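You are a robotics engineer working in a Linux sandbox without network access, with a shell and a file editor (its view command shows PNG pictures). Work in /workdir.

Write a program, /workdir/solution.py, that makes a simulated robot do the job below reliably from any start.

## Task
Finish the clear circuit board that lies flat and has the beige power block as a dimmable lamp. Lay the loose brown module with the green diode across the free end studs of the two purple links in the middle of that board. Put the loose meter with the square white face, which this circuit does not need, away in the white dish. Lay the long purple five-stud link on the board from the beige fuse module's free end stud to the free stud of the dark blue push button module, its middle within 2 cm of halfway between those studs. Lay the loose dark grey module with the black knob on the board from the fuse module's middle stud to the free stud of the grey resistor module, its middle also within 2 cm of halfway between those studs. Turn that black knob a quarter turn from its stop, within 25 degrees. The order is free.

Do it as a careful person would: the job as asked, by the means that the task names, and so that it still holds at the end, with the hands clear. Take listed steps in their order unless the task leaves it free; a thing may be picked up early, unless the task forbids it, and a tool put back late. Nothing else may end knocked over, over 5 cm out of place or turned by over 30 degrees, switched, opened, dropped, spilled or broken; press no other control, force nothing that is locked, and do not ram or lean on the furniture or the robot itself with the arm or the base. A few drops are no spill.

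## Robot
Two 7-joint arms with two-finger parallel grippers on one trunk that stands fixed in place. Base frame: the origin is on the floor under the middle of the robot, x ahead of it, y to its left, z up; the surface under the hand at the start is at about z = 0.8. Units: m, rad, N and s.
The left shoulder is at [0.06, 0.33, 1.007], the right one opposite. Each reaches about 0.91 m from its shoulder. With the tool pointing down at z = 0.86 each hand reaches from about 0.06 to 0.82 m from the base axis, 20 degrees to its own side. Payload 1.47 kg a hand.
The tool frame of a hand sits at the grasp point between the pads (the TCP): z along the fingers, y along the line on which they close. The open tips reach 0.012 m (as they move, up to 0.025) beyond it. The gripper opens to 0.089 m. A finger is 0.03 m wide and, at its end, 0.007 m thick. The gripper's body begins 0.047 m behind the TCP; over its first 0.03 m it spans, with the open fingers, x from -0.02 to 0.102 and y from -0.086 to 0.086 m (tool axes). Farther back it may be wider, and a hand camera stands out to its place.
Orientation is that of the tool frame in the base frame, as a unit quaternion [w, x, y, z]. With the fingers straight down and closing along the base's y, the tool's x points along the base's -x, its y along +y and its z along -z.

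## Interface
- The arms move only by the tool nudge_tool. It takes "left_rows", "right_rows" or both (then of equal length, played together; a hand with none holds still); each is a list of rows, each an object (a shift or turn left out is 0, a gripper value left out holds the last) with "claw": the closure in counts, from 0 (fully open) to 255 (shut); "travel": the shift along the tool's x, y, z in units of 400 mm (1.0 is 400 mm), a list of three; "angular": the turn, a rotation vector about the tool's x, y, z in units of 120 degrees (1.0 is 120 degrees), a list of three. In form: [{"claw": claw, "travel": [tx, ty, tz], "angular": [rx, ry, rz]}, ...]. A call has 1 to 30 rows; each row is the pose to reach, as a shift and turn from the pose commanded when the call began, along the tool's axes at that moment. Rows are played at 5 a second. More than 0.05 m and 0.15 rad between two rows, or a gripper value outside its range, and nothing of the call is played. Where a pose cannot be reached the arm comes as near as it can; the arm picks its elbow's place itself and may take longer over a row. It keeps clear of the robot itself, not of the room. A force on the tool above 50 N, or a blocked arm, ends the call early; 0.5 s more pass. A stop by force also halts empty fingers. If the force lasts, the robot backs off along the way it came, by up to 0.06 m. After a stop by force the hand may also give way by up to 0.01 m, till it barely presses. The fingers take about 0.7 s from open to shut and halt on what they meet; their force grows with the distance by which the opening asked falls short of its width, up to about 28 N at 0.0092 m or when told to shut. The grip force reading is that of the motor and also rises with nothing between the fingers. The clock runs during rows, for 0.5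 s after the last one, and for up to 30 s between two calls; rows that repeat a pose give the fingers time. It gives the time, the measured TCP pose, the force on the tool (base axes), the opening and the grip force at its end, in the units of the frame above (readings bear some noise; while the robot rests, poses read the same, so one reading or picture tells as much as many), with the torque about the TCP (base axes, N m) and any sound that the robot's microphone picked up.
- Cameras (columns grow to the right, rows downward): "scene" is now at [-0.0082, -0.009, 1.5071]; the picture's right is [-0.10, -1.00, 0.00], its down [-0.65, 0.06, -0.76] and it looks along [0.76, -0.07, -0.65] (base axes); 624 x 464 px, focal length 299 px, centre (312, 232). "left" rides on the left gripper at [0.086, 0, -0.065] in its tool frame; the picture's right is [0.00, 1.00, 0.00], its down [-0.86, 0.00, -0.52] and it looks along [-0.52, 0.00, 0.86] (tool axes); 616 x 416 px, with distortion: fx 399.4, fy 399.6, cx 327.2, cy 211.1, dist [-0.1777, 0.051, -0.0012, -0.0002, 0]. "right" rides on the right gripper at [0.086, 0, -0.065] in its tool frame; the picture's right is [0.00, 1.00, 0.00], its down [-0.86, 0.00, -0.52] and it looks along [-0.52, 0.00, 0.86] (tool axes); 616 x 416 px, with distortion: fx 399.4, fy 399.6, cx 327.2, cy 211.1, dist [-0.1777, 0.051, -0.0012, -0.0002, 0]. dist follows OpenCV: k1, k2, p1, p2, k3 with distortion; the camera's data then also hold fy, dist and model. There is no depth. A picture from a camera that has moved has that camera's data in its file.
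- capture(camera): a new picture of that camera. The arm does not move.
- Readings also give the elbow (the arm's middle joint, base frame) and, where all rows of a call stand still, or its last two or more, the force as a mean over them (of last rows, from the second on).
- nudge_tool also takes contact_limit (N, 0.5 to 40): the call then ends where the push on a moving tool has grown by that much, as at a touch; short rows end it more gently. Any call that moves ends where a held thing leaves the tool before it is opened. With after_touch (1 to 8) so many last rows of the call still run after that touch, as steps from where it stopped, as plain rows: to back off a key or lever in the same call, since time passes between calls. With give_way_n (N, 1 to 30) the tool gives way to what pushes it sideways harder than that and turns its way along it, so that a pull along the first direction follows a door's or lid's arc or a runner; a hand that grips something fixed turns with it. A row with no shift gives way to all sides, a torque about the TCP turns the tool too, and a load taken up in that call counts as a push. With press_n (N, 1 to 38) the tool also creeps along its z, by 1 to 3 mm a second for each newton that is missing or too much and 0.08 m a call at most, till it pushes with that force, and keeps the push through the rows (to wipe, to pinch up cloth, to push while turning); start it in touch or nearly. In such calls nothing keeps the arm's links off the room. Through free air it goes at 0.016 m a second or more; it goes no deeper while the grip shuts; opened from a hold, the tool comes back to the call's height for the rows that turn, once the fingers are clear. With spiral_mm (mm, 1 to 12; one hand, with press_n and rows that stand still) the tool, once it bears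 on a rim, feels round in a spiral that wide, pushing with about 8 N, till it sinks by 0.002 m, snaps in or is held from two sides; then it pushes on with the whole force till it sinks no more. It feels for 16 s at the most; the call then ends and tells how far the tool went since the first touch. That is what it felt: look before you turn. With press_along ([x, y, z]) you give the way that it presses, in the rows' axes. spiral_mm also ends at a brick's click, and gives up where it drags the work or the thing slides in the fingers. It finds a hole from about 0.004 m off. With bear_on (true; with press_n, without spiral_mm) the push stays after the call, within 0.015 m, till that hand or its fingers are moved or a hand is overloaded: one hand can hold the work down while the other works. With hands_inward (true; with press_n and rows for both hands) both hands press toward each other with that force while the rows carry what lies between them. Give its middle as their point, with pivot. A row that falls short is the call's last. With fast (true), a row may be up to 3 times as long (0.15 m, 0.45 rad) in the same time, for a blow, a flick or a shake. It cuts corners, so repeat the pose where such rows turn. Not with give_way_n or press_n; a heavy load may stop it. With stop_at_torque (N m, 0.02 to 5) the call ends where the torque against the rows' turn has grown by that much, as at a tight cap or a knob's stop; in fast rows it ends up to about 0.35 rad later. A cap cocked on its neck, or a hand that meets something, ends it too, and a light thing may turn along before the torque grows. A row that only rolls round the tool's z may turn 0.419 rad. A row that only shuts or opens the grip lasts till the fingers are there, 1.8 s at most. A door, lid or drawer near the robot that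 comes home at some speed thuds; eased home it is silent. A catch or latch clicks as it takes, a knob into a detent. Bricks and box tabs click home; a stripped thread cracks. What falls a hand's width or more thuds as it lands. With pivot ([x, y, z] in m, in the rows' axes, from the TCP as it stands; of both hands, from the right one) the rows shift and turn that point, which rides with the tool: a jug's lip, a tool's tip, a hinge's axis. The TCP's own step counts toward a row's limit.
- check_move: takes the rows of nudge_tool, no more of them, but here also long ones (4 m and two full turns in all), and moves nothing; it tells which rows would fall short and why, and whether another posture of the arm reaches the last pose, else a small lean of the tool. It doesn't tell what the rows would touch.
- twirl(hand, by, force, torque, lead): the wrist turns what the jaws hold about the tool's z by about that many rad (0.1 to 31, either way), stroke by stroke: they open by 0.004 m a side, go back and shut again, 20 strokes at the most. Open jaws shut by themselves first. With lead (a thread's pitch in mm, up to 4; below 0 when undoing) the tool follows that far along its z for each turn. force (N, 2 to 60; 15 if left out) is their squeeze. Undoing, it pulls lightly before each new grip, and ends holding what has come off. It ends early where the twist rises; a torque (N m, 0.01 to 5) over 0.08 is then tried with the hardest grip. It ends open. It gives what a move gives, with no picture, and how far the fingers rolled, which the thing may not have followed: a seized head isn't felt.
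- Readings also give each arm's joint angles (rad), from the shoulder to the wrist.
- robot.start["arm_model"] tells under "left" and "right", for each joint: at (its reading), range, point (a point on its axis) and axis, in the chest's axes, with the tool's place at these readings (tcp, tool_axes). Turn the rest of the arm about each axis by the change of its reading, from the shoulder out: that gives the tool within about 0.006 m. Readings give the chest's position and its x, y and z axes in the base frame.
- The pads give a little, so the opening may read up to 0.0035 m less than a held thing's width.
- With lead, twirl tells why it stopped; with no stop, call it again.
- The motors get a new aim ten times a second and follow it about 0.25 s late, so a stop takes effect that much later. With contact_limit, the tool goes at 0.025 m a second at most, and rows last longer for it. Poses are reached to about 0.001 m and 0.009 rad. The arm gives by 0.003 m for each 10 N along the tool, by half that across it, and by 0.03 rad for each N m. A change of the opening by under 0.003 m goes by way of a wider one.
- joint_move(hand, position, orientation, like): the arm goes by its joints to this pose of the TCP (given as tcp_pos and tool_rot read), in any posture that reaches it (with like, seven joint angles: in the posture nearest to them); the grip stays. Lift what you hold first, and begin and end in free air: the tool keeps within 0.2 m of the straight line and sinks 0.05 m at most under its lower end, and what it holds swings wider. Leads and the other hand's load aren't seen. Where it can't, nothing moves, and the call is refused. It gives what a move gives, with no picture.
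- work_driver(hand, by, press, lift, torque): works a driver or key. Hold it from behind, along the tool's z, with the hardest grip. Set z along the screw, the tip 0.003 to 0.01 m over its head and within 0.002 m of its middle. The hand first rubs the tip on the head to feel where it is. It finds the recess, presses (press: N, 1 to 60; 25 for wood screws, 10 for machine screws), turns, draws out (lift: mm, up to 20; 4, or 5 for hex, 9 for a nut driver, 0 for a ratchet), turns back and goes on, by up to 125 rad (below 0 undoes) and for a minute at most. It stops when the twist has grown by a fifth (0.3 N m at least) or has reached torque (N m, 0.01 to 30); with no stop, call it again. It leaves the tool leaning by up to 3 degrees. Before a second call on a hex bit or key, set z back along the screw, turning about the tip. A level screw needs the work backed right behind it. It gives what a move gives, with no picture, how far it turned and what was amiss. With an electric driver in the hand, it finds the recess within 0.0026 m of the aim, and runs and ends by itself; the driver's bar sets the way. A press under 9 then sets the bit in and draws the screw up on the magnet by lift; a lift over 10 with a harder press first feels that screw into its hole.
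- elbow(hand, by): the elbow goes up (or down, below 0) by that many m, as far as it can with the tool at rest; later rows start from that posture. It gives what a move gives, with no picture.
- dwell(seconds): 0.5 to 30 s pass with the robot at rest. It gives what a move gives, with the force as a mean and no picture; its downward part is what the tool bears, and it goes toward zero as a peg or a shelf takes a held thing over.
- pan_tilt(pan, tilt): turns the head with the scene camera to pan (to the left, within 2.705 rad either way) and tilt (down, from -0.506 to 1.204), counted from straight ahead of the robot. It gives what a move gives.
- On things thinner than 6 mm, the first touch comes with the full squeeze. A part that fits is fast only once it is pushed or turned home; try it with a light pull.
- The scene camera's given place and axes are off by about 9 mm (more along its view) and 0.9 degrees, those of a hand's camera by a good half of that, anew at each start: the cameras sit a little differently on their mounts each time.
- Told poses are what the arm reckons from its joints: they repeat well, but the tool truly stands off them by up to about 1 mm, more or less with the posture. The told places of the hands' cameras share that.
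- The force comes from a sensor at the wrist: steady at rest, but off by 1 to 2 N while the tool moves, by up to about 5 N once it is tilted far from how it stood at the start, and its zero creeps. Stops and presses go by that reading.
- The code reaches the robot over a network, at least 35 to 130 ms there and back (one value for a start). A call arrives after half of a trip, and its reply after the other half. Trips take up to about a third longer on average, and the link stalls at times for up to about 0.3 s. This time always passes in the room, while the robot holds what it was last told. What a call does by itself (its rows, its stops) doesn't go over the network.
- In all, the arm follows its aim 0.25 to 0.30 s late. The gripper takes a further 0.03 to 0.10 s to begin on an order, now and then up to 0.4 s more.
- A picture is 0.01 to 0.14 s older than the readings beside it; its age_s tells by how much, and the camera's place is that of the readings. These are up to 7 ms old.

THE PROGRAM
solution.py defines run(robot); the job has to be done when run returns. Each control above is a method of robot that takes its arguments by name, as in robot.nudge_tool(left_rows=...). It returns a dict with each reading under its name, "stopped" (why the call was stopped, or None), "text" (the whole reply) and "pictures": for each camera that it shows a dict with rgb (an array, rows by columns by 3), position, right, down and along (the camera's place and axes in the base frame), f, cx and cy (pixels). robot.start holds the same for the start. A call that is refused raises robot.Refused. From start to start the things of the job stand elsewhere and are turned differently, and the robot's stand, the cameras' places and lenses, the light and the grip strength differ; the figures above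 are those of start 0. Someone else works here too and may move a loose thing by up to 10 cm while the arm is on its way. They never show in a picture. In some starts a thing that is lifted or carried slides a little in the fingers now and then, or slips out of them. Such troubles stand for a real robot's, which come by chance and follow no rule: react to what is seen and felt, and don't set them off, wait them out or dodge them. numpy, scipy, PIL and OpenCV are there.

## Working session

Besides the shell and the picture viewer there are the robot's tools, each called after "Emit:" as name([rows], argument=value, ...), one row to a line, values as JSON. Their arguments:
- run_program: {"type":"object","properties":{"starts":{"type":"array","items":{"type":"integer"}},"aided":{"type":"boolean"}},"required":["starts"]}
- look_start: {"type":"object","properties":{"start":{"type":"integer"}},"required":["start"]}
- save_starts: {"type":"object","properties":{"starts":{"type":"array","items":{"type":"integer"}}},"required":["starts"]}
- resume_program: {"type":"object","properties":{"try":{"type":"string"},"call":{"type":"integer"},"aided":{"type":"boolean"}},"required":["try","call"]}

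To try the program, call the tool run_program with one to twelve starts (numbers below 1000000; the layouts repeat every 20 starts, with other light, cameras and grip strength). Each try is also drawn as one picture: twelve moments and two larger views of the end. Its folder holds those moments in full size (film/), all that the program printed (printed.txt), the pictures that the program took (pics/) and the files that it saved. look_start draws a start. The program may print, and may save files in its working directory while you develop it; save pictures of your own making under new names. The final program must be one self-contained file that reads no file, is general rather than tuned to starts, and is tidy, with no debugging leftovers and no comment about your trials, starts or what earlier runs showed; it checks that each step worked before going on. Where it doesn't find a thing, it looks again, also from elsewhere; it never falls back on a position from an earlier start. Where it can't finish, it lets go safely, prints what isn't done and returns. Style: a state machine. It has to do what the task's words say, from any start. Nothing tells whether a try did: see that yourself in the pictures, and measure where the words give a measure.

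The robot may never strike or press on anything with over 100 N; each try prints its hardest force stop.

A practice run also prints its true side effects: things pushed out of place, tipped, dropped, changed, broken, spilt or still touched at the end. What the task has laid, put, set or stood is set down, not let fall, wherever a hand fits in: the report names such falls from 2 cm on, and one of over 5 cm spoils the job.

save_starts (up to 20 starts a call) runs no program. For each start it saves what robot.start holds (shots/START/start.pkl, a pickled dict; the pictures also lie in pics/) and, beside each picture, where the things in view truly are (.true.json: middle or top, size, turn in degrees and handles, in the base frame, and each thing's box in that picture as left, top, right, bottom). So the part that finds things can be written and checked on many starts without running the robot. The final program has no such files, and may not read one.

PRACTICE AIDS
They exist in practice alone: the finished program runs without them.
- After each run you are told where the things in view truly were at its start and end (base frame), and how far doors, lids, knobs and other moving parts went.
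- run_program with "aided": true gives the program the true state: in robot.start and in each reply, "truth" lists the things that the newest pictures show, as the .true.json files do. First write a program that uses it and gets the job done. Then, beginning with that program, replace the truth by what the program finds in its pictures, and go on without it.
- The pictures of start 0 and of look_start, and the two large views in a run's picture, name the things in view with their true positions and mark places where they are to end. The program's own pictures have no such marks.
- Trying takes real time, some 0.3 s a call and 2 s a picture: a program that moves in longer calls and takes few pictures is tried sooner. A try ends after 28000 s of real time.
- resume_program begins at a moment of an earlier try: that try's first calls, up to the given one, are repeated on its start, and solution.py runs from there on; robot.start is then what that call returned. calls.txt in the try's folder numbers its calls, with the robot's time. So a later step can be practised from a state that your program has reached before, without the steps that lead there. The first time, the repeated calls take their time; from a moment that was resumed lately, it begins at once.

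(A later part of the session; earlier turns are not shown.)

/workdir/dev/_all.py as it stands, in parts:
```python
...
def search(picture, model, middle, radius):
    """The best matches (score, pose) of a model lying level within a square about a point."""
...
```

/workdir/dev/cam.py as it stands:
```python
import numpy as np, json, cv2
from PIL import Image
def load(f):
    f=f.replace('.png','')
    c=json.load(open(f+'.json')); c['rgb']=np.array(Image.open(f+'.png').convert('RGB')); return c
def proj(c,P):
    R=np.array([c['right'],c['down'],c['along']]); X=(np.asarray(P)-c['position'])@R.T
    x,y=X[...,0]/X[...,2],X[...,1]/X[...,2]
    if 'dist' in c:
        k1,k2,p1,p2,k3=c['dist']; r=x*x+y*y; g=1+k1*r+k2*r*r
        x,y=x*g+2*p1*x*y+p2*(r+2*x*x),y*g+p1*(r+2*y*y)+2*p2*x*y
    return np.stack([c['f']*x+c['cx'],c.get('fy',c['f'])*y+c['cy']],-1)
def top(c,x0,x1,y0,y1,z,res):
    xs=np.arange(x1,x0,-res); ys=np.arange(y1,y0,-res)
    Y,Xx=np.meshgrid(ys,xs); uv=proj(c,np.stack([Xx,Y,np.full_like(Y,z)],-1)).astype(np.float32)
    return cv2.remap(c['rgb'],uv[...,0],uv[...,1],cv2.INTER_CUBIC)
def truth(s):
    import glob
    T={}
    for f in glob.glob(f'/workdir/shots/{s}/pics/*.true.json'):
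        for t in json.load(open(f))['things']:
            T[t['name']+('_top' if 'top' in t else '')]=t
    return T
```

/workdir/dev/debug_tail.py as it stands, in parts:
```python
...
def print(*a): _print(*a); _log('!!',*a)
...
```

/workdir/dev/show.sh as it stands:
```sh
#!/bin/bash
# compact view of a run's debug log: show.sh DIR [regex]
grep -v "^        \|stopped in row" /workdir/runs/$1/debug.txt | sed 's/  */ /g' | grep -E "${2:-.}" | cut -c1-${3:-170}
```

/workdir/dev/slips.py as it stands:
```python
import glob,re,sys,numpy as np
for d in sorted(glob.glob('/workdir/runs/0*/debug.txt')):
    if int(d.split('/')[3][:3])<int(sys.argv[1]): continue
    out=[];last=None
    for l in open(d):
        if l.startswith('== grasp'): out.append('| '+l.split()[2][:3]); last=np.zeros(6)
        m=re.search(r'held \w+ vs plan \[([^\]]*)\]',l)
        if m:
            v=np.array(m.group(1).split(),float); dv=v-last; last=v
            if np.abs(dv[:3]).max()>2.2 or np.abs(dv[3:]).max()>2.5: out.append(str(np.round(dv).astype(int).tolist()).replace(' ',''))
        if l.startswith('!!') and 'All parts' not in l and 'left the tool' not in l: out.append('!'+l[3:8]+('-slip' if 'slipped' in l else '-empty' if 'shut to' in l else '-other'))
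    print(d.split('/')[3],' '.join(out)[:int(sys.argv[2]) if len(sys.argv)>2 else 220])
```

Emit:
run_program(starts=[654159,268853,778820,376951,834824,724985,989230,883388,776836,684702,968127,556786])

```text
start 654159: the program ran to its end; ended at 286 s after 197 calls; force stops 0; side effects: none; picture: runs/028_start654159/film.png
truly, at the start (base frame, m): green diode module middle [0.55, 0.2, 0.805], turned 0.0 degrees; middle diode gap top [0.606, -0.001, 0.818], turned -90.0 degrees; meter module middle [0.692, -0.154, 0.809], turned -90.0 degrees; weighing dish top [0.379, -0.224, 0.802], turned 144.0 degrees; five-stud link middle [0.623, -0.175, 0.805], turned -90.0 degrees; flat circuit board middle [0.648, -0.001, 0.804], turned -90.0 degrees; speed control module middle [0.42, -0.06, 0.806], turned 0.0 degrees; speed knob middle [0.42, -0.06, 0.821], turned to 0.0 degrees (shut 0.0, open 180.0); power plug middle [0.557, 0.08, 0.839], turned -90.0 degrees; slide switch middle [0.523, 0.03, 0.825], slid to 0.0 (shut 0.0, open 0.006); weighing dish middle [0.379, -0.224, 0.807], turned 144.0 degrees; slide switch module middle [0.523, 0.027, 0.816], turned -90.0 degrees; power block middle [0.551, 0.069, 0.817], turned -90.0 degrees; fuse module middle [0.522, -0.029, 0.809], turned -90.0 degrees; three-stud link middle [0.579, 0.027, 0.816], turned -90.0 degrees; two-stud link middle [0.593, 0.027, 0.809], turned 0.0 degrees
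truly, at the end (base frame, m): green diode module middle [0.607, -0.001, 0.826], turned 0.0 degrees; middle diode gap top [0.607, -0.001, 0.818], turned -90.0 degrees; meter module middle [0.378, -0.224, 0.813], turned -35.0 degrees; weighing dish top [0.379, -0.224, 0.802], turned 144.0 degrees; five-stud link middle [0.579, -0.057, 0.818], turned -180.0 degrees; flat circuit board middle [0.649, -0.001, 0.804], turned -90.0 degrees; speed control module middle [0.551, -0.029, 0.819], turned 0.0 degrees; speed knob middle [0.551, -0.028, 0.834], turned to 89.1 degrees (shut 0.0, open 180.0); weighing dish middle [0.379, -0.224, 0.807], turned 144.0 degrees
truly, parts that move: speed knob turns from 0 (shut) to 180 (open) degrees: 0 at the start, 0 to 89.1 on the way, 89.1 at the end; slide switch slides from 0 (shut) to 6 (open) mm: 0 at the start, 0 to 0 on the way, 0 at the end; push button slides from 0 (shut) to 2 (open) mm: -0 at the start, -0 to -0 on the way, -0 at the end; meter needle turns from 0 (shut) to 95 (open) degrees: 0 at the start, 0 to 0 on the way, 0 at the end
All parts are in place and the knob is set.

start 268853: the program ran to its end; ended at 297 s after 200 calls; force stops 0; side effects: none; picture: runs/028_start268853/film.png
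truly, at the start (base frame, m): green diode module middle [0.52, 0.142, 0.805], turned 94.0 degrees; middle diode gap top [0.556, -0.051, 0.818], turned -90.0 degrees; meter module middle [0.642, -0.204, 0.809], turned -90.0 degrees; weighing dish top [0.296, -0.238, 0.802], turned -127.0 degrees; five-stud link middle [0.562, -0.234, 0.805], turned -90.0 degrees; flat circuit board middle [0.598, -0.051, 0.804], turned -90.0 degrees; speed control module middle [0.37, -0.11, 0.806], turned 0.0 degrees; speed knob middle [0.37, -0.11, 0.821], turned to 0.0 degrees (shut 0.0, open 180.0); power plug middle [0.507, 0.03, 0.839], turned -90.0 degrees; slide switch middle [0.472, -0.02, 0.825], slid to 0.0 (shut 0.0, open 0.006); slide switch module middle [0.472, -0.023, 0.816], turned -90.0 degrees; power block middle [0.501, 0.019, 0.817], turned -90.0 degrees; weighing dish middle [0.296, -0.238, 0.807], turned -127.0 degrees; three-stud link middle [0.528, -0.023, 0.816], turned -90.0 degrees; fuse module middle [0.472, -0.079, 0.809], turned -90.0 degrees; two-stud link middle [0.542, -0.023, 0.809], turned 0.0 degrees
truly, at the end (base frame, m): green diode module middle [0.557, -0.052, 0.826], turned 0.0 degrees; middle diode gap top [0.556, -0.051, 0.818], turned -90.0 degrees; meter module middle [0.296, -0.237, 0.813], turned -126.0 degrees; weighing dish top [0.296, -0.238, 0.802], turned -127.0 degrees; five-stud link middle [0.529, -0.107, 0.818], turned 180.0 degrees; flat circuit board middle [0.598, -0.051, 0.804], turned -90.0 degrees; speed control module middle [0.5, -0.079, 0.819], turned 180.0 degrees; speed knob middle [0.5, -0.079, 0.834], turned to 89.9 degrees (shut 0.0, open 180.0); weighing dish middle [0.296, -0.238, 0.807], turned -127.0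 degrees
truly, parts that move: speed knob turns from 0 (shut) to 180 (open) degrees: 0 at the start, 0 to 90 on the way, 89.9 at the end; slide switch slides from 0 (shut) to 6 (open) mm: 0 at the start, 0 to 0 on the way, 0 at the end; push button slides from 0 (shut) to 2 (open) mm: -0 at the start, -0 to -0 on the way, -0 at the end; meter needle turns from 0 (shut) to 95 (open) degrees: 0 at the start, 0 to 0 on the way, 0 at the end; supply switch turns from -12 (shut) to 12 (open) degrees: -12 at the start, -12 to -12 on the way, -12 at the end
All parts are in place and the knob is set.

start 778820: the program ran to its end; ended at 321 s after 202 calls; force stops 0; side effects: none; picture: runs/028_start778820/film.png
truly, at the start (base frame, m): green diode module middle [0.619, 0.104, 0.805], turned 102.0 degrees; middle diode gap top [0.656, -0.051, 0.818], turned -90.0 degrees; meter module middle [0.742, -0.204, 0.809], turned -90.0 degrees; weighing dish top [0.497, -0.31, 0.802], turned 141.0 degrees; five-stud link middle [0.668, -0.284, 0.805], turned -90.0 degrees; flat circuit board middle [0.698, -0.051, 0.804], turned -90.0 degrees; speed control module middle [0.47, -0.11, 0.806], turned 0.0 degrees; speed knob middle [0.47, -0.11, 0.821], turned to 0.0 degrees (shut 0.0, open 180.0); weighing dish middle [0.497, -0.31, 0.807], turned 141.0 degrees; slide switch middle [0.572, -0.02, 0.825], slid to 0.0 (shut 0.0, open 0.006); power plug middle [0.607, 0.03, 0.839], turned -90.0 degrees; slide switch module middle [0.572, -0.023, 0.816], turned -90.0 degrees; power block middle [0.601, 0.019, 0.817], turned -90.0 degrees; fuse module middle [0.572, -0.079, 0.809], turned -90.0 degrees; three-stud link middle [0.628, -0.023, 0.816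], turned -90.0 degrees; clear spacer middle [0.628, -0.051, 0.809], turned -90.0 degrees
truly, at the end (base frame, m): green diode module middle [0.657, -0.051, 0.826], turned 0.0 degrees; middle diode gap top [0.657, -0.051, 0.818], turned -90.0 degrees; meter module middle [0.497, -0.31, 0.813], turned 142.0 degrees; weighing dish top [0.497, -0.31, 0.802], turned 141.0 degrees; five-stud link middle [0.629, -0.107, 0.818], turned 180.0 degrees; flat circuit board middle [0.699, -0.051, 0.804], turned -90.0 degrees; speed control module middle [0.6, -0.079, 0.819], turned 180.0 degrees; speed knob middle [0.6, -0.077, 0.834], turned to 89.3 degrees (shut 0.0, open 180.0)
truly, parts that move: speed knob turns from 0 (shut) to 180 (open) degrees: 0 at the start, 0 to 89.4 on the way, 89.3 at the end; slide switch slides from 0 (shut) to 6 (open) mm: 0 at the start, 0 to 0 on the way, 0 at the end; push button slides from 0 (shut) to 2 (open) mm: -0 at the start, -0 to -0 on the way, -0 at the end; meter needle turns from 0 (shut) to 95 (open) degrees: 0 at the start, 0 to 0 on the way, 0 at the end
All parts are in place and the knob is set.

start 376951: the program ran to its end; ended at 377 s after 259 calls; force stops 0; side effects: none; picture: runs/028_start376951/film.png
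truly, at the start (base frame, m): green diode module middle [0.663, 0.131, 0.805], turned 64.0 degrees; middle diode gap top [0.706, -0.051, 0.818], turned -90.0 degrees; meter module middle [0.792, -0.204, 0.809], turned -90.0 degrees; weighing dish top [0.412, -0.308, 0.802], turned 173.0 degrees; five-stud link middle [0.742, -0.277, 0.805], turned -90.0 degrees; flat circuit board middle [0.748, -0.051, 0.804], turned -90.0 degrees; speed control module middle [0.52, -0.11, 0.806], turned 0.0 degrees; speed knob middle [0.52, -0.11, 0.821], turned to 0.0 degrees (shut 0.0, open 180.0); weighing dish middle [0.412, -0.308, 0.807], turned 173.0 degrees; power plug middle [0.656, 0.03, 0.839], turned -90.0 degrees; slide switch module middle [0.622, -0.023, 0.816], turned -90.0 degrees
truly, at the end (base frame, m): green diode module middle [0.706, -0.051, 0.826], turned 0.0 degrees; middle diode gap top [0.706, -0.051, 0.818], turned -90.0 degrees; meter module middle [0.411, -0.308, 0.813], turned 174.0 degrees; weighing dish top [0.412, -0.308, 0.802], turned 173.0 degrees; five-stud link middle [0.677, -0.107, 0.818], turned 0.0 degrees; flat circuit board middle [0.748, -0.051, 0.804], turned -90.0 degrees; speed control module middle [0.651, -0.079, 0.819], turned 0.0 degrees; speed knob middle [0.651, -0.079, 0.834], turned to 89.8 degrees (shut 0.0, open 180.0); weighing dish middle [0.412, -0.308, 0.807], turned 173.0 degrees
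truly, parts that move: speed knob turns from 0 (shut) to 180 (open) degrees: 0 at the start, 0 to 89.8 on the way, 89.8 at the end; slide switch slides from 0 (shut) to 6 (open) mm: 0 at the start, 0 to 0 on the way, 0 at the end; supply switch turns from -12 (shut) to 12 (open) degrees: -12 at the start, -12 to -12 on the way, -12 at the end; push button slides from 0 (shut) to 2 (open) mm: -0 at the start, -0 to -0 on the way, -0 at the end; meter needle turns from 0 (shut) to 95 (open) degrees: 0 at the start, 0 to 0.2 on the way, 0.1 at the end
CARRY: the link slipped out of the fingers
All parts are in place and the knob is set.

start 834824: the program ran to its end; ended at 403 s after 260 calls; force stops 0; side effects: none; picture: runs/028_start834824/film.png
truly, at the start (base frame, m): green diode module middle [0.7, 0.15, 0.805], turned 0.0 degrees; middle diode gap top [0.756, -0.051, 0.818], turned -90.0 degrees; meter module middle [0.842, -0.204, 0.809], turned -90.0 degrees; weighing dish top [0.468, -0.444, 0.802], turned 3.0 degrees; five-stud link middle [0.798, -0.249, 0.805], turned -90.0 degrees; flat circuit board middle [0.798, -0.051, 0.804], turned -90.0 degrees; speed control module middle [0.57, -0.11, 0.806], turned 0.0 degrees; speed knob middle [0.57, -0.11, 0.821], turned to 0.0 degrees (shut 0.0, open 180.0); weighing dish middle [0.468, -0.444, 0.807], turned 3.0 degrees
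truly, at the end (base frame, m): green diode module middle [0.757, -0.051, 0.826], turned 0.0 degrees; middle diode gap top [0.757, -0.051, 0.818], turned -90.0 degrees; meter module middle [0.469, -0.445, 0.813], turned -177.0 degrees; weighing dish top [0.468, -0.444, 0.802], turned 3.0 degrees; five-stud link middle [0.73, -0.107, 0.818], turned -180.0 degrees; flat circuit board middle [0.799, -0.051, 0.804], turned -90.0 degrees; speed control module middle [0.701, -0.079, 0.819], turned -1.0 degrees; speed knob middle [0.701, -0.079, 0.834], turned to 87.5 degrees (shut 0.0, open 180.0)
truly, parts that move: speed knob turns from 0 (shut) to 180 (open) degrees: 0 at the start, 0 to 87.6 on the way, 87.5 at the end; supply switch turns from -12 (shut) to 12 (open) degrees: -12 at the start, -12 to -12 on the way, -12 at the end; slide switch slides from 0 (shut) to 6 (open) mm: 0 at the start, 0 to 0 on the way, 0 at the end; push button slides from 0 (shut) to 2 (open) mm: -0 at the start, -0 to -0 on the way, -0 at the end; meter needle turns from 0 (shut) to 95 (open) degrees: 0 at the start, 0 to 0.1 on the way, 0.1 at the end
CARRY: the link can't be set down there with this grip
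All parts are in place and the knob is set.

start 724985: the program ran to its end; ended at 320 s after 213 calls; force stops 0; side effects: none; picture: runs/028_start724985/film.png
truly, at the start (base frame, m): green diode module middle [0.563, 0.169, 0.805], turned 31.0 degrees; middle diode gap top [0.606, -0.001, 0.818], turned -90.0 degrees; meter module middle [0.692, -0.154, 0.809], turned -90.0 degrees; weighing dish top [0.42, -0.36, 0.802], turned 34.0 degrees; five-stud link middle [0.614, -0.203, 0.805], turned -90.0 degrees; flat circuit board middle [0.648, -0.001, 0.804], turned -90.0 degrees; speed control module middle [0.42, -0.06, 0.806], turned 0.0 degrees; speed knob middle [0.42, -0.06, 0.821], turned to 0.0 degrees (shut 0.0, open 180.0); weighing dish middle [0.42, -0.36, 0.807], turned 34.0 degrees; power plug middle [0.556, 0.08, 0.839], turned -90.0 degrees; slide switch middle [0.522, 0.03, 0.825], slid to 0.0 (shut 0.0, open 0.006); slide switch module middle [0.522, 0.027, 0.816], turned -90.0 degrees; power block middle [0.55, 0.069, 0.817], turned -90.0 degrees; fuse module middle [0.522, -0.029, 0.809], turned -90.0 degrees; three-stud link middle [0.578, 0.027, 0.816], turned -90.0 degrees; clear spacer middle [0.578, -0.001, 0.809], turned -90.0 degrees
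truly, at the end (base frame, m): green diode module middle [0.607, -0.001, 0.826], turned 0.0 degrees; middle diode gap top [0.606, -0.001, 0.818], turned -90.0 degrees; meter module middle [0.421, -0.36, 0.813], turned -146.0 degrees; weighing dish top [0.42, -0.36, 0.802], turned 34.0 degrees; five-stud link middle [0.579, -0.057, 0.818], turned -180.0 degrees; flat circuit board middle [0.648, -0.001, 0.804], turned -90.0 degrees; speed control module middle [0.55, -0.029, 0.819], turned -180.0 degrees; speed knob middle [0.55, -0.029, 0.834], turned to 89.7 degrees (shut 0.0, open 180.0); weighing dish middle [0.42, -0.36, 0.807], turned 34.0 degrees
truly, parts that move: speed knob turns from 0 (shut) to 180 (open) degrees: 0 at the start, 0 to 89.7 on the way, 89.7 at the end; slide switch slides from 0 (shut) to 6 (open) mm: 0 at the start, 0 to 0 on the way, 0 at the end; push button slides from 0 (shut) to 2 (open) mm: -0 at the start, -0 to -0 on the way, -0 at the end; meter needle turns from 0 (shut) to 95 (open) degrees: 0 at the start, 0 to 0.2 on the way, 0 at the end
GRASP: the fingers shut to 0.000 m on the meter
All parts are in place and the knob is set.

start 989230: the program ran to its end; ended at 328 s after 214 calls; force stops 0; side effects: none; picture: runs/028_start989230/film.png
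truly, at the start (base frame, m): green diode module middle [0.533, 0.139, 0.805], turned -147.0 degrees; middle diode gap top [0.606, -0.051, 0.818], turned -90.0 degrees; meter module middle [0.692, -0.204, 0.809], turned -90.0 degrees; weighing dish top [0.303, -0.184, 0.802], turned 13.0 degrees; five-stud link middle [0.612, -0.283, 0.805], turned -90.0 degrees; flat circuit board middle [0.648, -0.051, 0.804], turned -90.0 degrees; speed control module middle [0.42, -0.11, 0.806], turned 0.0 degrees; speed knob middle [0.42, -0.11, 0.821], turned to 0.0 degrees (shut 0.0, open 180.0); power plug middle [0.557, 0.03, 0.839], turned -90.0 degrees; slide switch middle [0.522, -0.02, 0.825], slid to 0.0 (shut 0.0, open 0.006); slide switch module middle [0.522, -0.023, 0.816], turned -90.0 degrees; weighing dish middle [0.303, -0.184, 0.807], turned 13.0 degrees; power block middle [0.551, 0.019, 0.817], turned -90.0 degrees; three-stud link middle [0.578, -0.023, 0.816], turned -90.0 degrees; fuse module middle [0.522, -0.079, 0.809], turned -90.0 degrees; two-stud link middle [0.592, -0.023, 0.809], turned 0.0 degrees
truly, at the end (base frame, m): green diode module middle [0.606, -0.051, 0.826], turned 0.0 degrees; middle diode gap top [0.606, -0.051, 0.818], turned -90.0 degrees; meter module middle [0.302, -0.184, 0.813], turned 13.0 degrees; weighing dish top [0.303, -0.184, 0.802], turned 13.0 degrees; five-stud link middle [0.579, -0.107, 0.818], turned 180.0 degrees; flat circuit board middle [0.648, -0.051, 0.804], turned -90.0 degrees; speed control module middle [0.551, -0.079, 0.819], turned 1.0 degrees; speed knob middle [0.551, -0.08, 0.834], turned to 89.6 degrees (shut 0.0, open 180.0); meter needle middle [0.298, -0.19, 0.821], turned to 0.0 degrees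 (shut 0.0, open 95.0); weighing dish middle [0.303, -0.184, 0.807], turned 13.0 degrees
truly, parts that move: speed knob turns from 0 (shut) to 180 (open) degrees: 0 at the start, 0 to 89.8 on the way, 89.6 at the end; slide switch slides from 0 (shut) to 6 (open) mm: 0 at the start, 0 to 0 on the way, 0 at the end; push button slides from 0 (shut) to 2 (open) mm: -0 at the start, -0 to -0 on the way, -0 at the end; supply switch turns from -12 (shut) to 12 (open) degrees: -12 at the start, -12 to -12 on the way, -12 at the end; meter needle turns from 0 (shut) to 95 (open) degrees: 0 at the start, 0 to 0 on the way, 0 at the end
TURN_KNOB: the fingers shut to 0.000 m on the dimmer
All parts are in place and the knob is set.

start 883388: the program ran to its end; ended at 332 s after 228 calls; force stops 0; side effects: none; picture: runs/028_start883388/film.png
truly, at the start (base frame, m): green diode module middle [0.564, 0.167, 0.805], turned 91.0 degrees; middle diode gap top [0.606, -0.051, 0.818], turned -90.0 degrees; meter module middle [0.692, -0.204, 0.809], turned -90.0 degrees; weighing dish top [0.354, -0.264, 0.802], turned -85.0 degrees; five-stud link middle [0.63, -0.27, 0.805], turned -90.0 degrees; flat circuit board middle [0.648, -0.051, 0.804], turned -90.0 degrees; speed control module middle [0.42, -0.11, 0.806], turned 0.0 degrees; speed knob middle [0.42, -0.11, 0.821], turned to 0.0 degrees (shut 0.0, open 180.0); weighing dish middle [0.354, -0.264, 0.807], turned -85.0 degrees; power plug middle [0.557, 0.03, 0.839], turned -90.0 degrees; slide switch middle [0.522, -0.02, 0.825], slid to 0.0 (shut 0.0, open 0.006); slide switch module middle [0.522, -0.023, 0.816], turned -90.0 degrees; power block middle [0.551, 0.019, 0.817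], turned -90.0 degrees; three-stud link middle [0.578, -0.023, 0.816], turned -90.0 degrees; fuse module middle [0.522, -0.079, 0.809], turned -90.0 degrees; two-stud link middle [0.592, -0.023, 0.809], turned 0.0 degrees
truly, at the end (base frame, m): green diode module middle [0.607, -0.051, 0.826], turned 0.0 degrees; middle diode gap top [0.606, -0.051, 0.818], turned -90.0 degrees; meter module middle [0.354, -0.263, 0.813], turned 95.0 degrees; weighing dish top [0.354, -0.264, 0.802], turned -85.0 degrees; five-stud link middle [0.579, -0.107, 0.818], turned 179.0 degrees; flat circuit board middle [0.648, -0.051, 0.804], turned -90.0 degrees; speed control module middle [0.55, -0.079, 0.819], turned 0.0 degrees; speed knob middle [0.55, -0.077, 0.834], turned to 89.2 degrees (shut 0.0, open 180.0); weighing dish middle [0.354, -0.264, 0.807], turned -85.0 degrees
truly, parts that move: speed knob turns from 0 (shut) to 180 (open) degrees: 0 at the start, 0 to 89.2 on the way, 89.2 at the end; slide switch slides from 0 (shut) to 6 (open) mm: 0 at the start, 0 to 0 on the way, 0 at the end; push button slides from 0 (shut) to 2 (open) mm: -0 at the start, -0 to -0 on the way, -0 at the end; meter needle turns from 0 (shut) to 95 (open) degrees: 0 at the start, 0 to 0 on the way, 0 at the end
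GRASP: the link slipped out of the fingers
CARRY: the link slipped out of the fingers
FIND: stopped (right hand): the held thing left the tool; the commanded pose is now the measured one
All parts are in place and the knob is set.

start 776836: the program ran to its end; ended at 293 s after 195 calls; force stops 0; side effects: none; picture: runs/028_start776836/film.png
truly, at the start (base frame, m): green diode module middle [0.567, 0.184, 0.805], turned 176.0 degrees; middle diode gap top [0.606, -0.001, 0.818], turned -90.0 degrees; meter module middle [0.692, -0.154, 0.809], turned -90.0 degrees; weighing dish top [0.313, -0.068, 0.802], turned -85.0 degrees; five-stud link middle [0.63, -0.22, 0.805], turned -90.0 degrees; flat circuit board middle [0.648, -0.001, 0.804], turned -90.0 degrees; speed control module middle [0.42, -0.06, 0.806], turned 0.0 degrees; speed knob middle [0.42, -0.06, 0.821], turned to 0.0 degrees (shut 0.0, open 180.0); power plug middle [0.557, 0.08, 0.839], turned -90.0 degrees; slide switch middle [0.523, 0.03, 0.825], slid to 0.0 (shut 0.0, open 0.006); slide switch module middle [0.523, 0.027, 0.816], turned -90.0 degrees; power block middle [0.551, 0.069, 0.817], turned -90.0 degrees; weighing dish middle [0.313, -0.068, 0.807], turned -85.0 degrees; fuse module middle [0.522, -0.029, 0.809], turned -90.0 degrees; three-stud link middle [0.579, 0.027, 0.816], turned -90.0 degrees; two-stud link middle [0.593, 0.027, 0.809], turned 0.0 degrees
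truly, at the end (base frame, m): green diode module middle [0.606, -0.002, 0.826], turned 0.0 degrees; middle diode gap top [0.606, -0.001, 0.818], turned -90.0 degrees; meter module middle [0.313, -0.067, 0.813], turned -85.0 degrees; weighing dish top [0.313, -0.068, 0.802], turned -85.0 degrees; five-stud link middle [0.579, -0.057, 0.818], turned -180.0 degrees; flat circuit board middle [0.648, -0.001, 0.804], turned -90.0 degrees; speed control module middle [0.55, -0.029, 0.819], turned -180.0 degrees; meter needle middle [0.308, -0.062, 0.821], turned to 0.0 degrees (shut 0.0, open 95.0); weighing dish middle [0.313, -0.068, 0.807], turned -85.0 degrees
truly, parts that move: speed knob turns from 0 (shut) to 180 (open) degrees: 0 at the start, 0 to 88.9 on the way, 88.9 at the end; slide switch slides from 0 (shut) to 6 (open) mm: 0 at the start, 0 to 0 on the way, 0 at the end; push button slides from 0 (shut) to 2 (open) mm: -0 at the start, -0 to -0 on the way, -0 at the end; supply switch turns from -12 (shut) to 12 (open) degrees: -12 at the start, -12 to -12 on the way, -12 at the end; meter needle turns from 0 (shut) to 95 (open) degrees: 0 at the start, 0 to 0 on the way, 0 at the end
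All parts are in place and the knob is set.

start 684702: the program ran to its end; ended at 302 s after 196 calls; force stops 0; side effects: none; picture: runs/028_start684702/film.png
truly, at the start (base frame, m): green diode module middle [0.562, 0.118, 0.805], turned -114.0 degrees; middle diode gap top [0.606, -0.051, 0.818], turned -90.0 degrees; meter module middle [0.692, -0.204, 0.809], turned -90.0 degrees; weighing dish top [0.301, -0.134, 0.802], turned -115.0 degrees; five-stud link middle [0.63, -0.226, 0.805], turned -90.0 degrees; flat circuit board middle [0.648, -0.051, 0.804], turned -90.0 degrees; speed control module middle [0.42, -0.11, 0.806], turned 0.0 degrees; speed knob middle [0.42, -0.11, 0.821], turned to 0.0 degrees (shut 0.0, open 180.0); power plug middle [0.556, 0.03, 0.839], turned -90.0 degrees; slide switch middle [0.522, -0.02, 0.825], slid to 0.0 (shut 0.0, open 0.006); weighing dish middle [0.301, -0.134, 0.807], turned -115.0 degrees; slide switch module middle [0.522, -0.023, 0.816], turned -90.0 degrees; power block middle [0.55, 0.019, 0.817], turned -90.0 degrees; three-stud link middle [0.578, -0.023, 0.816], turned -90.0 degrees; fuse module middle [0.522, -0.079, 0.809], turned -90.0 degrees; two-stud link middle [0.592, -0.023, 0.809], turned 0.0 degrees
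truly, at the end (base frame, m): green diode module middle [0.606, -0.051, 0.826], turned 0.0 degrees; middle diode gap top [0.606, -0.051, 0.818], turned -90.0 degrees; meter module middle [0.3, -0.135, 0.813], turned 65.0 degrees; weighing dish top [0.301, -0.134, 0.802], turned -115.0 degrees; five-stud link middle [0.578, -0.107, 0.818], turned 180.0 degrees; flat circuit board middle [0.648, -0.051, 0.804], turned -90.0 degrees; speed control module middle [0.55, -0.079, 0.819], turned 0.0 degrees; speed knob middle [0.55, -0.077, 0.834], turned to 90.1 degrees (shut 0.0, open 180.0); weighing dish middle [0.301, -0.134, 0.807], turned -115.0 degrees
truly, parts that move: speed knob turns from 0 (shut) to 180 (open) degrees: 0 at the start, 0 to 90.1 on the way, 90.1 at the end; slide switch slides from 0 (shut) to 6 (open) mm: 0 at the start, 0 to 0 on the way, 0 at the end; push button slides from 0 (shut) to 2 (open) mm: -0 at the start, -0 to -0 on the way, -0 at the end; meter needle turns from 0 (shut) to 95 (open) degrees: 0 at the start, 0 to 0 on the way, 0 at the end; supply switch turns from -12 (shut) to 12 (open) degrees: -12 at the start, -12 to -12 on the way, -12 at the end
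All parts are in place and the knob is set.

start 968127: the program ran to its end; ended at 296 s after 192 calls; force stops 0; side effects: none; picture: runs/028_start968127/film.png
truly, at the start (base frame, m): green diode module middle [0.698, 0.066, 0.805], turned 92.0 degrees; middle diode gap top [0.756, -0.101, 0.818], turned -90.0 degrees; meter module middle [0.842, -0.254, 0.809], turned -90.0 degrees; weighing dish top [0.538, -0.296, 0.802], turned 164.0 degrees; five-stud link middle [0.78, -0.32, 0.805], turned -90.0 degrees; flat circuit board middle [0.798, -0.101, 0.804], turned -90.0 degrees; speed control module middle [0.57, -0.16, 0.806], turned 0.0 degrees; speed knob middle [0.57, -0.16, 0.821], turned to 0.0 degrees (shut 0.0, open 180.0); weighing dish middle [0.538, -0.296, 0.807], turned 164.0 degrees; power plug middle [0.706, -0.02, 0.839], turned -90.0 degrees; slide switch middle [0.672, -0.07, 0.825], slid to 0.0 (shut 0.0, open 0.006); slide switch module middle [0.672, -0.073, 0.816], turned -90.0 degrees; power block middle [0.7, -0.031, 0.817], turned -90.0 degrees; three-stud link middle [0.728, -0.073, 0.816], turned -90.0 degrees; fuse module middle [0.672, -0.129, 0.809], turned -90.0 degrees; two-stud link middle [0.742, -0.073, 0.809], turned 0.0 degrees
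truly, at the end (base frame, m): green diode module middle [0.756, -0.101, 0.826], turned 0.0 degrees; middle diode gap top [0.756, -0.101, 0.818], turned -90.0 degrees; meter module middle [0.538, -0.295, 0.813], turned 164.0 degrees; weighing dish top [0.538, -0.296, 0.802], turned 164.0 degrees; five-stud link middle [0.728, -0.157, 0.818], turned 0.0 degrees; flat circuit board middle [0.798, -0.101, 0.804], turned -90.0 degrees; speed control module middle [0.701, -0.129, 0.819], turned 0.0 degrees
truly, parts that move: speed knob turns from 0 (shut) to 180 (open) degrees: 0 at the start, 0 to 89.4 on the way, 89.4 at the end; slide switch slides from 0 (shut) to 6 (open) mm: 0 at the start, 0 to 0 on the way, 0 at the end; supply switch turns from -12 (shut) to 12 (open) degrees: -12 at the start, -12 to -12 on the way, -12 at the end; push button slides from 0 (shut) to 2 (open) mm: -0 at the start, -0 to -0 on the way, -0 at the end; meter needle turns from 0 (shut) to 95 (open) degrees: 0 at the start, 0 to 0.1 on the way, 0.1 at the end
All parts are in place and the knob is set.

start 556786: the program ran to its end; ended at 403 s after 272 calls; force stops 0; side effects: none; picture: runs/028_start556786/film.png
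truly, at the start (base frame, m): green diode module middle [0.667, 0.226, 0.805], turned 103.0 degrees; middle diode gap top [0.707, 0.049, 0.818], turned -90.0 degrees; meter module middle [0.792, -0.104, 0.809], turned -90.0 degrees; weighing dish top [0.579, -0.364, 0.802], turned 48.0 degrees; five-stud link middle [0.72, -0.178, 0.805], turned -90.0 degrees; flat circuit board middle [0.749, 0.049, 0.804], turned -90.0 degrees; speed control module middle [0.52, -0.01, 0.806], turned 0.0 degrees; speed knob middle [0.52, -0.01, 0.821], turned to 0.0 degrees (shut 0.0, open 180.0); reed switch module middle [0.651, 0.822, 0.817], turned -90.0 degrees; three-stud link middle [0.707, 0.822, 0.816], turned -90.0 degrees; battery block middle [0.679, 0.864, 0.816], turned -90.0 degrees; three-stud link middle [0.679, 0.906, 0.816], turned 0.0 degrees; fan middle [0.735, 0.906, 0.84], turned to -0.0 degrees (shut 0.0, open 360.0)
truly, at the end (base frame, m): green diode module middle [0.706, 0.049, 0.826], turned 0.0 degrees; middle diode gap top [0.707, 0.049, 0.818], turned -90.0 degrees; meter module middle [0.579, -0.364, 0.813], turned -132.0 degrees; weighing dish top [0.579, -0.364, 0.802], turned 48.0 degrees; five-stud link middle [0.678, -0.007, 0.818], turned 0.0 degrees; flat circuit board middle [0.749, 0.049, 0.804], turned -90.0 degrees; speed control module middle [0.651, 0.021, 0.819], turned 1.0 degrees; speed knob middle [0.651, 0.022, 0.834], turned to 90.0 degrees (shut 0.0, open 180.0)
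truly, parts that move: speed knob turns from 0 (shut) to 180 (open) degrees: 0 at the start, 0 to 90.1 on the way, 90 at the end; fan turns from 0 (shut) to 360 (open) degrees: -0 at the start, -0 to -0 on the way, -0 at the end; slide switch slides from 0 (shut) to 6 (open) mm: 0 at the start, 0 to 0 on the way, 0 at the end; push button slides from 0 (shut) to 2 (open) mm: -0 at the start, -0 to -0 on the way, -0 at the end; meter needle turns from 0 (shut) to 95 (open) degrees: 0 at the start, 0 to 0.1 on the way, 0 at the end; supply switch turns from -12 (shut) to 12 (open) degrees: -12 at the start, -12 to -12 on the way, -12 at the end
CARRY: the link slipped out of the fingers
FIND: stopped (right hand): the held thing left the tool; the commanded pose is now the measured one
CARRY: the link slipped out of the fingers
FIND: stopped (right hand): the held thing left the tool; the commanded pose is now the measured one
CARRY: the diode slipped out of the fingers
FIND: stopped (left hand): the held thing left the tool; the commanded pose is now the measured one
All parts are in place and the knob is set.
```

```bash
cd /workdir/dev; python3 slips.py 28 200; ./show.sh 028_start834824 "link|pick|!!" 150 | grep -v "^==" | head -24; for s in 376951 883388 556786; do echo $s; ./show.sh 028_start$s "locate (link|diode)|!!" 110; done
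```

```text
028_start268853 | dim | lin | met [-3,0,-2,0,1,0] | dio
028_start376951 | dim | lin !CARRY-slip | lin | met | dio
028_start556786 | dim | lin !CARRY-slip | lin !CARRY-slip | lin | met | dio !CARRY-slip | dio
028_start654159 | dim | lin [0,0,-2,0,-4,0] | met | dio
028_start684702 | dim | lin | met | dio
028_start724985 | dim | lin | met !GRASP-empty | met [-2,0,-2,0,4,0] | dio
028_start776836 | dim | lin | met | dio
028_start778820 | dim | lin | met | dio
028_start834824 | dim | lin !CARRY-other | lin | met | dio
028_start883388 | dim | lin !GRASP-slip | lin !CARRY-slip | lin | met [2,0,-5,0,-1,-1] | dio
028_start968127 | dim | lin | met | dio
028_start989230 !TURN_-empty | dim | lin | met | dio
 [58] locate link True [ 794.9 -248.9 800. 90.8 0. 0. ] home False 
 pick left [ 0. 0. 41. 0. 0. 0.] 0.03 knob
 pick right [ 0. 0. 26.8 0. 0. 0. ] 0.035 
 pick right [ 0. 3.5 27.9 180. 0. 8. ] 0.021 
 [132] locate link True [ 795.5 -249.2 800. 90.9 0. 0. ] home False 
 [140] held link vs plan [ 2.1 0.6 0.7 0.3 -0.6 -0.2] w 0.0144 off [ 94.4 -170.3 25.2 90.4 -0.6 0.2]
!! CARRY: the link can't be set down there with this grip
 [146] held link vs plan [ 1.9 0.5 0.9 0.3 -0.7 -0.3] w 0.0144 off [ 0.2 0.6 40.1 0.1 -0. -0.1]
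 [148] held link vs plan [ 2. 0.4 1.2 0.3 -0.7 -0.4] w 0.0144 off [-0.2 -0.4 8.2 -0. 0. -0.2]
 [155] locate link True [562.7 8.7 800. 0.8 0. 0. ] home False 
 pick right [ 34. 0. 28.4 0. -10. 0. ] 0.028 
 [158] locate link True [562.1 8.1 800. 0.9 0. 0. ] home False 
 [166] held link vs plan [-0.5 0. 0.5 -0.2 0.5 -0. ] w 0.0139 off [-3.9 1.1 39.5 -0.2 0.6 0.4]
 [172] held link vs plan [-0.2 0.1 0.8 -0.2 0.6 0. ] w 0.0139 off [ 0.8 -0.2 37.6 0.3 0. 0. ]
 [174] held link vs plan [-0.6 0. 1. -0. 0.8 0. ] w 0.0139 off [-0.8 0. 7.4 -0. 0.2 0. ]
 [176] held link vs plan [-0.5 0.1 1. -0.1 0.9 0. ] w 0.0139 off [-0.5 0.5 8.4 -0.2 0.3 0. ]
 [178] held link vs plan [-0.6 0. 1.1 -0.1 1.1 0. ] w 0.0139 off [ 0.7 -0.3 8.2 -0.1 -0. -0.1]
 [180] held link vs plan [-0.5 0. 1. -0.1 1. 0.1] w 0.0139 off [-0.3 -0.1 7.9 -0.1 -0.1 -0. ]
 [186] locate link True [ 726.9 -107.2 813. 1.1 0. 0. ] home True 
 pick right [ 0. 1.7 40.5 90. 30. 0. ] 0.051 
 pick right [ -2.1 0. 30.9 0. -30. 0. ] 0.035 
 [249] locate link True [ 726.4 -107.4 813. 1.1 0. 0. ] home True 
!! All parts are in place and the knob is set.
376951
 [52] locate link True [ 741.4 -276.6 800. 90.3 0. 0. ] home False 
 [61] locate diode True [662.3 131.6 800. 64.5 0. 0. ] home False 
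 [103] locate link True [ 741.6 -276.7 800. 90.2 0. 0. ] home False 
!! CARRY: the link slipped out of the fingers
 [115] locate link True [ 731.3 -246.9 798.7 47.3 0.5 0.1] home False 
 [119] locate link True [ 730.9 -247.1 799.1 47.2 0.4 -0.3] home False 
 [141] locate link True [ 676.7 -106.5 813. -0.2 0. 0. ] home True 
 [180] locate diode True [663. 130.7 800. 64.2 0. 0. ] home False 
 [202] locate diode True [706.3 -51.2 820. -0.1 0. 0. ] home True 
 [250] locate link True [ 676.8 -106.6 813. -0.2 0. 0. ] home True 
!! All parts are in place and the knob is set.
883388
 [48] locate link True [ 630.7 -269.3 800. 89.8 0. 0. ] home False 
 [56] locate diode True [564.7 167.8 800. 91.3 0. 0. ] home False 
 [98] locate link True [ 630.6 -268.6 800. 89.8 0. 0. ] home False 
!! GRASP: the link slipped out of the fingers
 [108] locate link True [ 631. -269.1 800. 88.9 0. 0. ] home False 
 [111] locate link True [ 630.9 -269.8 800. 88.9 0. 0. ] home False 
!! CARRY: the link slipped out of the fingers
!! FIND: stopped (right hand): the held thing left the tool; the commanded pose is now the measured one
 [124] locate link True [ 610.6 -223. 800. 66.1 0. 0. ] home False 
 [127] locate link True [ 610.2 -223.2 800. 66.1 0. 0. ] home False 
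 [146] locate link True [ 579.9 -105.8 813. -0.7 0. 0. ] home True 
 [184] locate diode True [564.5 166.7 800. 91.3 0. 0. ] home False 
 [208] locate diode True [607.7 -51.9 820. -0.1 0. 0. ] home True 
 [212] locate link True [ 579.5 -106.5 813. -0.7 0. 0. ] home True 
!! All parts are in place and the knob is set.
556786
 [55] locate link True [ 719.5 -177.8 800. 90.3 0. 0. ] home False 
 [64] locate diode True [665.9 226.4 800. 102.9 0. 0. ] home False 
 [107] locate link True [ 718.8 -178.1 800. 90.3 0. 0. ] home False 
!! CARRY: the link slipped out of the fingers
!! FIND: stopped (right hand): the held thing left the tool; the commanded pose is now the measured one
 [121] locate link True [ 703.3 -132.9 800. 97.7 0. 0. ] home False 
 [125] locate link True [ 702.5 -133.2 800. 97.7 0. 0. ] home False 
!! CARRY: the link slipped out of the fingers
!! FIND: stopped (right hand): the held thing left the tool; the commanded pose is now the measured one
 [139] locate link True [690.3 -89.5 801.6 122.6 -2.2 -1.9] home False 
 [143] locate link True [690.5 -90.7 801.4 122.6 -1.6 0.7] home False 
 [163] locate link True [677.7 -6.8 813. 0.6 0. 0. ] home True 
 [204] locate diode True [666.6 225.7 800. 102.5 0. 0. ] home False 
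!! CARRY: the diode slipped out of the fingers
!! FIND: stopped (left hand): the held thing left the tool; the commanded pose is now the measured one
 [218] locate diode True [623.8 201.2 800. 87.2 0. 0. ] home False 
 [222] locate diode True [623.5 201.1 800. 87.1 0. 0. ] home False 
 [244] locate diode True [705.6 49.4 820. -0.1 0. 0. ] home True 
 [252] locate link True [677.6 -6.8 813. 0.2 0. 0. ] home True 
!! All parts are in place and the knob is set.
```

```bash
cd /workdir/dev && cat > acc.py <<'E'
import glob,re,sys,json,numpy as np
NAMES={'board':'flat circuit board','dish':'weighing dish','dimmer':'speed control module','diode':'green diode module','link':'five-stud link','meter':'meter module'}
from cam import truth
def true(s):
    T={}
    for k in (s%20,s%20+20):
        for f in glob.glob(f'/workdir/shots/{k}/**/*.true.json',recursive=True):
            j=json.load(open(f)); j=j if isinstance(j,list) else j.get('things',j)
            for t in j:
                if 'centre' in t and t['name'] in NAMES.values() and abs(t['centre'][1])<.5: T[t['name']]=t
    return T
for d in sorted(glob.glob('/workdir/runs/0*/debug.txt')):
    run=d.split('/')[3]
    if int(run[:3])<int(sys.argv[1]): continue
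    s=int(run.split('start')[1]); T=true(s); out=[]; st=None; seen=set(); worst=0
    for l in open(d):
        if l.startswith('=='): st=l.split()[1]
        m=re.search(r'calibrate (\w+) True \[([^\]]*)\] \[([^\]]*)\]',l)
        if m:
            e=np.array(m.group(3).split(),float)[:2]-1000*np.array(T[NAMES['board']]['centre'][:2]); out.append(f'{m.group(1)[0]}{np.round(e,1).tolist()}')
        m=re.search(r'locate (\w+) True \[([^\]]*)\]',l)
        if m and st=='approach' and m.group(1) not in seen:
            seen.add(m.group(1)); e=np.array(m.group(2).split(),float)[:2]-1000*np.array(T[NAMES[m.group(1)]]['centre'][:2]); out.append(f'{m.group(1)[:3]}{np.round(e,1).tolist()}'); worst=max(worst,np.abs(e).max())
    if worst>float(sys.argv[2]): print(run[9:],s%20,' '.join(out).replace(', ',','))
E
python3 acc.py 26 1.3
```

```text
40 0 l[-0.1,0.0] r[0.7,-0.4] dim[0.1,-1.6] lin[0.8,-0.9] met[0.5,-0.3] dio[-0.3,-0.9]
41 1 l[1.3,-0.9] r[0.1,0.7] dim[0.2,0.7] lin[-0.3,1.6] met[-0.2,1.8] dio[1.0,-0.2]
44 4 l[0.0,0.8] r[1.6,0.1] dim[-0.9,0.6] lin[1.1,-0.2] met[1.3,-0.2] dio[-1.6,0.8]
46 6 l[-0.9,0.2] r[-1.6,-0.1] dim[-0.7,0.0] lin[-1.2,0.3] met[-1.6,-0.1] dio[0.1,0.0]
54 14 l[0.4,0.3] r[-0.4,-1.8] dim[-0.5,-2.9] lin[-0.6,-2.2] met[-0.9,-3.7] dio[-1.2,0.6]
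59 19 l[0.4,0.6] r[-0.8,-0.3] dim[-1.4,-0.3] lin[-1.4,-0.4] met[-1.3,-0.5] dio[0.2,0.4]
42 2 l[0.5,0.7] r[-0.7,0.5] dim[1.3,-96.3] lin[-0.7,0.1] met[-0.6,0.2] dio[-0.3,0.6]
43 3 l[-0.1,0.3] r[-1.5,0.6] dim[-2.1,-0.1] lin[-1.9,0.6] met[-1.3,0.6] dio[-0.6,-0.3]
45 5 l[1.1,1.3] r[0.1,0.8] dim[-26.7,-48.7] lin[0.1,-0.1] met[0.3,1.7] dio[1.0,0.4]
47 7 l[1.3,-0.8] r[1.6,0.6] dim[-20.6,86.2] lin[0.9,-1.4] met[1.6,0.2] dio[0.8,-0.4]
49 9 l[0.1,0.3] r[-0.3,-0.4] dim[-0.7,-0.5] lin[-0.9,-0.2] met[-0.7,-0.5] dio[-38.0,-9.4]
52 12 l[0.8,0.0] r[-0.4,0.0] dim[-1.0,0.1] lin[-9.6,-58.9] met[-0.5,-0.1] dio[-1.1,1.4]
55 15 l[-0.2,0.4] r[1.0,-1.1] dim[0.4,-1.4] lin[0.1,-1.5] met[-0.8,-2.2] dio[-0.6,0.8]
56 16 l[0.8,0.8] r[0.9,-0.2] dim[24.3,-65.8] lin[0.9,-0.6] met[0.5,-0.2] dio[0.2,0.3]
684702 2 l[0.7,0.4] r[-0.4,0.8] dim[-1.1,1.3] lin[-1.2,1.7] met[-0.8,1.9] dio[0.0,-0.2]
776836 16 l[0.8,0.0] r[0.8,0.7] dim[0.4,0.9] lin[0.7,0.3] met[0.6,1.4] dio[0.4,-0.2]
778820 0 l[-0.8,-0.3] r[0.7,-1.4] dim[0.2,-0.8] lin[-0.3,-1.4] met[0.2,-2.1] dio[-0.4,-1.5]
834824 4 l[-1.0,1.1] r[-2.5,0.4] dim[-0.2,-0.1] lin[-2.5,-0.2] met[-3.6,-0.5] dio[-3.1,-0.9]
883388 8 l[0.7,-0.4] r[1.1,0.9] dim[0.4,-0.1] lin[0.6,1.4] met[0.4,0.6] dio[0.5,-0.3]
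968127 7 l[-1.9,1.0] r[-0.7,0.2] dim[-0.9,-0.3] lin[-1.4,0.2] met[-1.5,0.4] dio[-1.5,0.5]
```

```bash
cd /workdir/dev && python3 - <<'E'
import glob,re,numpy as np
V=[];Z=[]
for d in sorted(glob.glob('/workdir/runs/02[678]*/debug.txt')):
    first=False
    for l in open(d):
        if l.startswith('== grasp'): first=True
        m=re.search(r'held \w+ vs plan \[([^\]]*)\]',l)
        if m and first: V.append(np.array(m.group(1).split(),float)); first=False
        m=re.search(r'felt table at (\S+)',l)
        if m: Z.append(float(m.group(1)))
print(np.percentile(np.abs(V),[50,90,99,100],axis=0).round(1)); print(np.percentile(Z,[0,5,50,95,100]))
E
grep -h "^calls" ../runs/028*/debug.txt | tr '\n' ';'
```

```text
[[0.5 0.2 0.5 0.2 0.3 0.1]
 [1.4 0.4 1.  0.5 0.7 0.9]
 [2.5 1.  1.7 0.9 1.4 1.4]
 [4.2 1.1 5.3 1.  2.7 1.6]]
[0.797   0.7997  0.8002  0.80089 0.8016 ]
calls 200 t 297.2 cpu 49;calls 259 t 377.1 cpu 59;calls 272 t 402.5 cpu 63;calls 197 t 286.2 cpu 51;calls 196 t 301.6 cpu 51;calls 213 t 319.5 cpu 53;calls 195 t 292.9 cpu 50;calls 202 t 321.2 cpu 51;calls 260 t 402.4 cpu 59;calls 228 t 331.7 cpu 57;calls 192 t 295.5 cpu 50;calls 214 t 328.0 cpu 53;
```

```bash
cd /workdir/dev && cat > moves.py <<'E'
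import glob,re,sys,numpy as np
for d in sorted(glob.glob('/workdir/runs/0*/debug.txt')):
    run=d.split('/')[3]
    if int(run[:3])<int(sys.argv[1]) or 18<=int(run[:3])<=25: continue
    last={}
    for l in open(d):
        if 'held ' in l or 'slipped' in l:
            m=re.search(r'(dimmer|link|meter|diode)',l)
            if m: last.pop(m.group(1),None)
        m=re.search(r'locate (\w+) True \[([^\]]*)\]',l)
        if m:
            p=np.array(m.group(2).split(),float); n=m.group(1)
            if n in last and np.hypot(*(p-last[n])[:2])>12: print(run,n,last[n][:2].round(),(p-last[n])[[0,1,3]].round(),'radial',round(np.hypot(*p[:2])-np.hypot(*last[n][:2])))
            last[n]=p
E
python3 moves.py 5
```

```text
013_start4 dimmer [ 570. -111.] [38. 72.  6.] radial 29
013_start4 link [ 796. -248.] [ 12.   1. -12.] radial 11
015_start4 dimmer [ 570. -110.] [-12. -86.  11.] radial 11
016_start5 dimmer [420. -60.] [35. 67.  4.] radial 31
016_start9 diode [599. 200.] [49. -6. -1.] radial 45
016_start9 diode [648. 194.] [18. -2.  0.] radial 16
017_start17 link [ 629. -185.] [-24. -62.   0.] radial -2
017_start17 link [ 605. -247.] [-11. -29.  -2.] radial 2
017_start24 dimmer [ 570. -112.] [11. 62. -0.] radial 2
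017_start27 link [ 779. -321.] [-68.  23.   0.] radial -71
027_start42 dimmer [ 419. -110.] [  4. -96. 173.] radial 38
027_start45 dimmer [420. -59.] [-26. -50.  -4.] radial -16
027_start47 dimmer [ 570. -160.] [-20.  86.  33.] radial -37
027_start49 diode [599. 199.] [-37.  -9.   4.] radial -38
027_start49 diode [562. 191.] [-56. -14.   2.] radial -58
027_start52 link [ 674. -290.] [ -9. -59.  -1.] radial 17
027_start52 link [ 665. -349.] [ -4. -31.   0.] radial 12
027_start56 dimmer [420. -60.] [ 24. -65.  24.] radial 37
028_start724985 meter [ 693. -154.] [-76. -14. -15.] radial -70
028_start989230 dimmer [ 421. -110.] [-18.  65.  17.] radial -30
```

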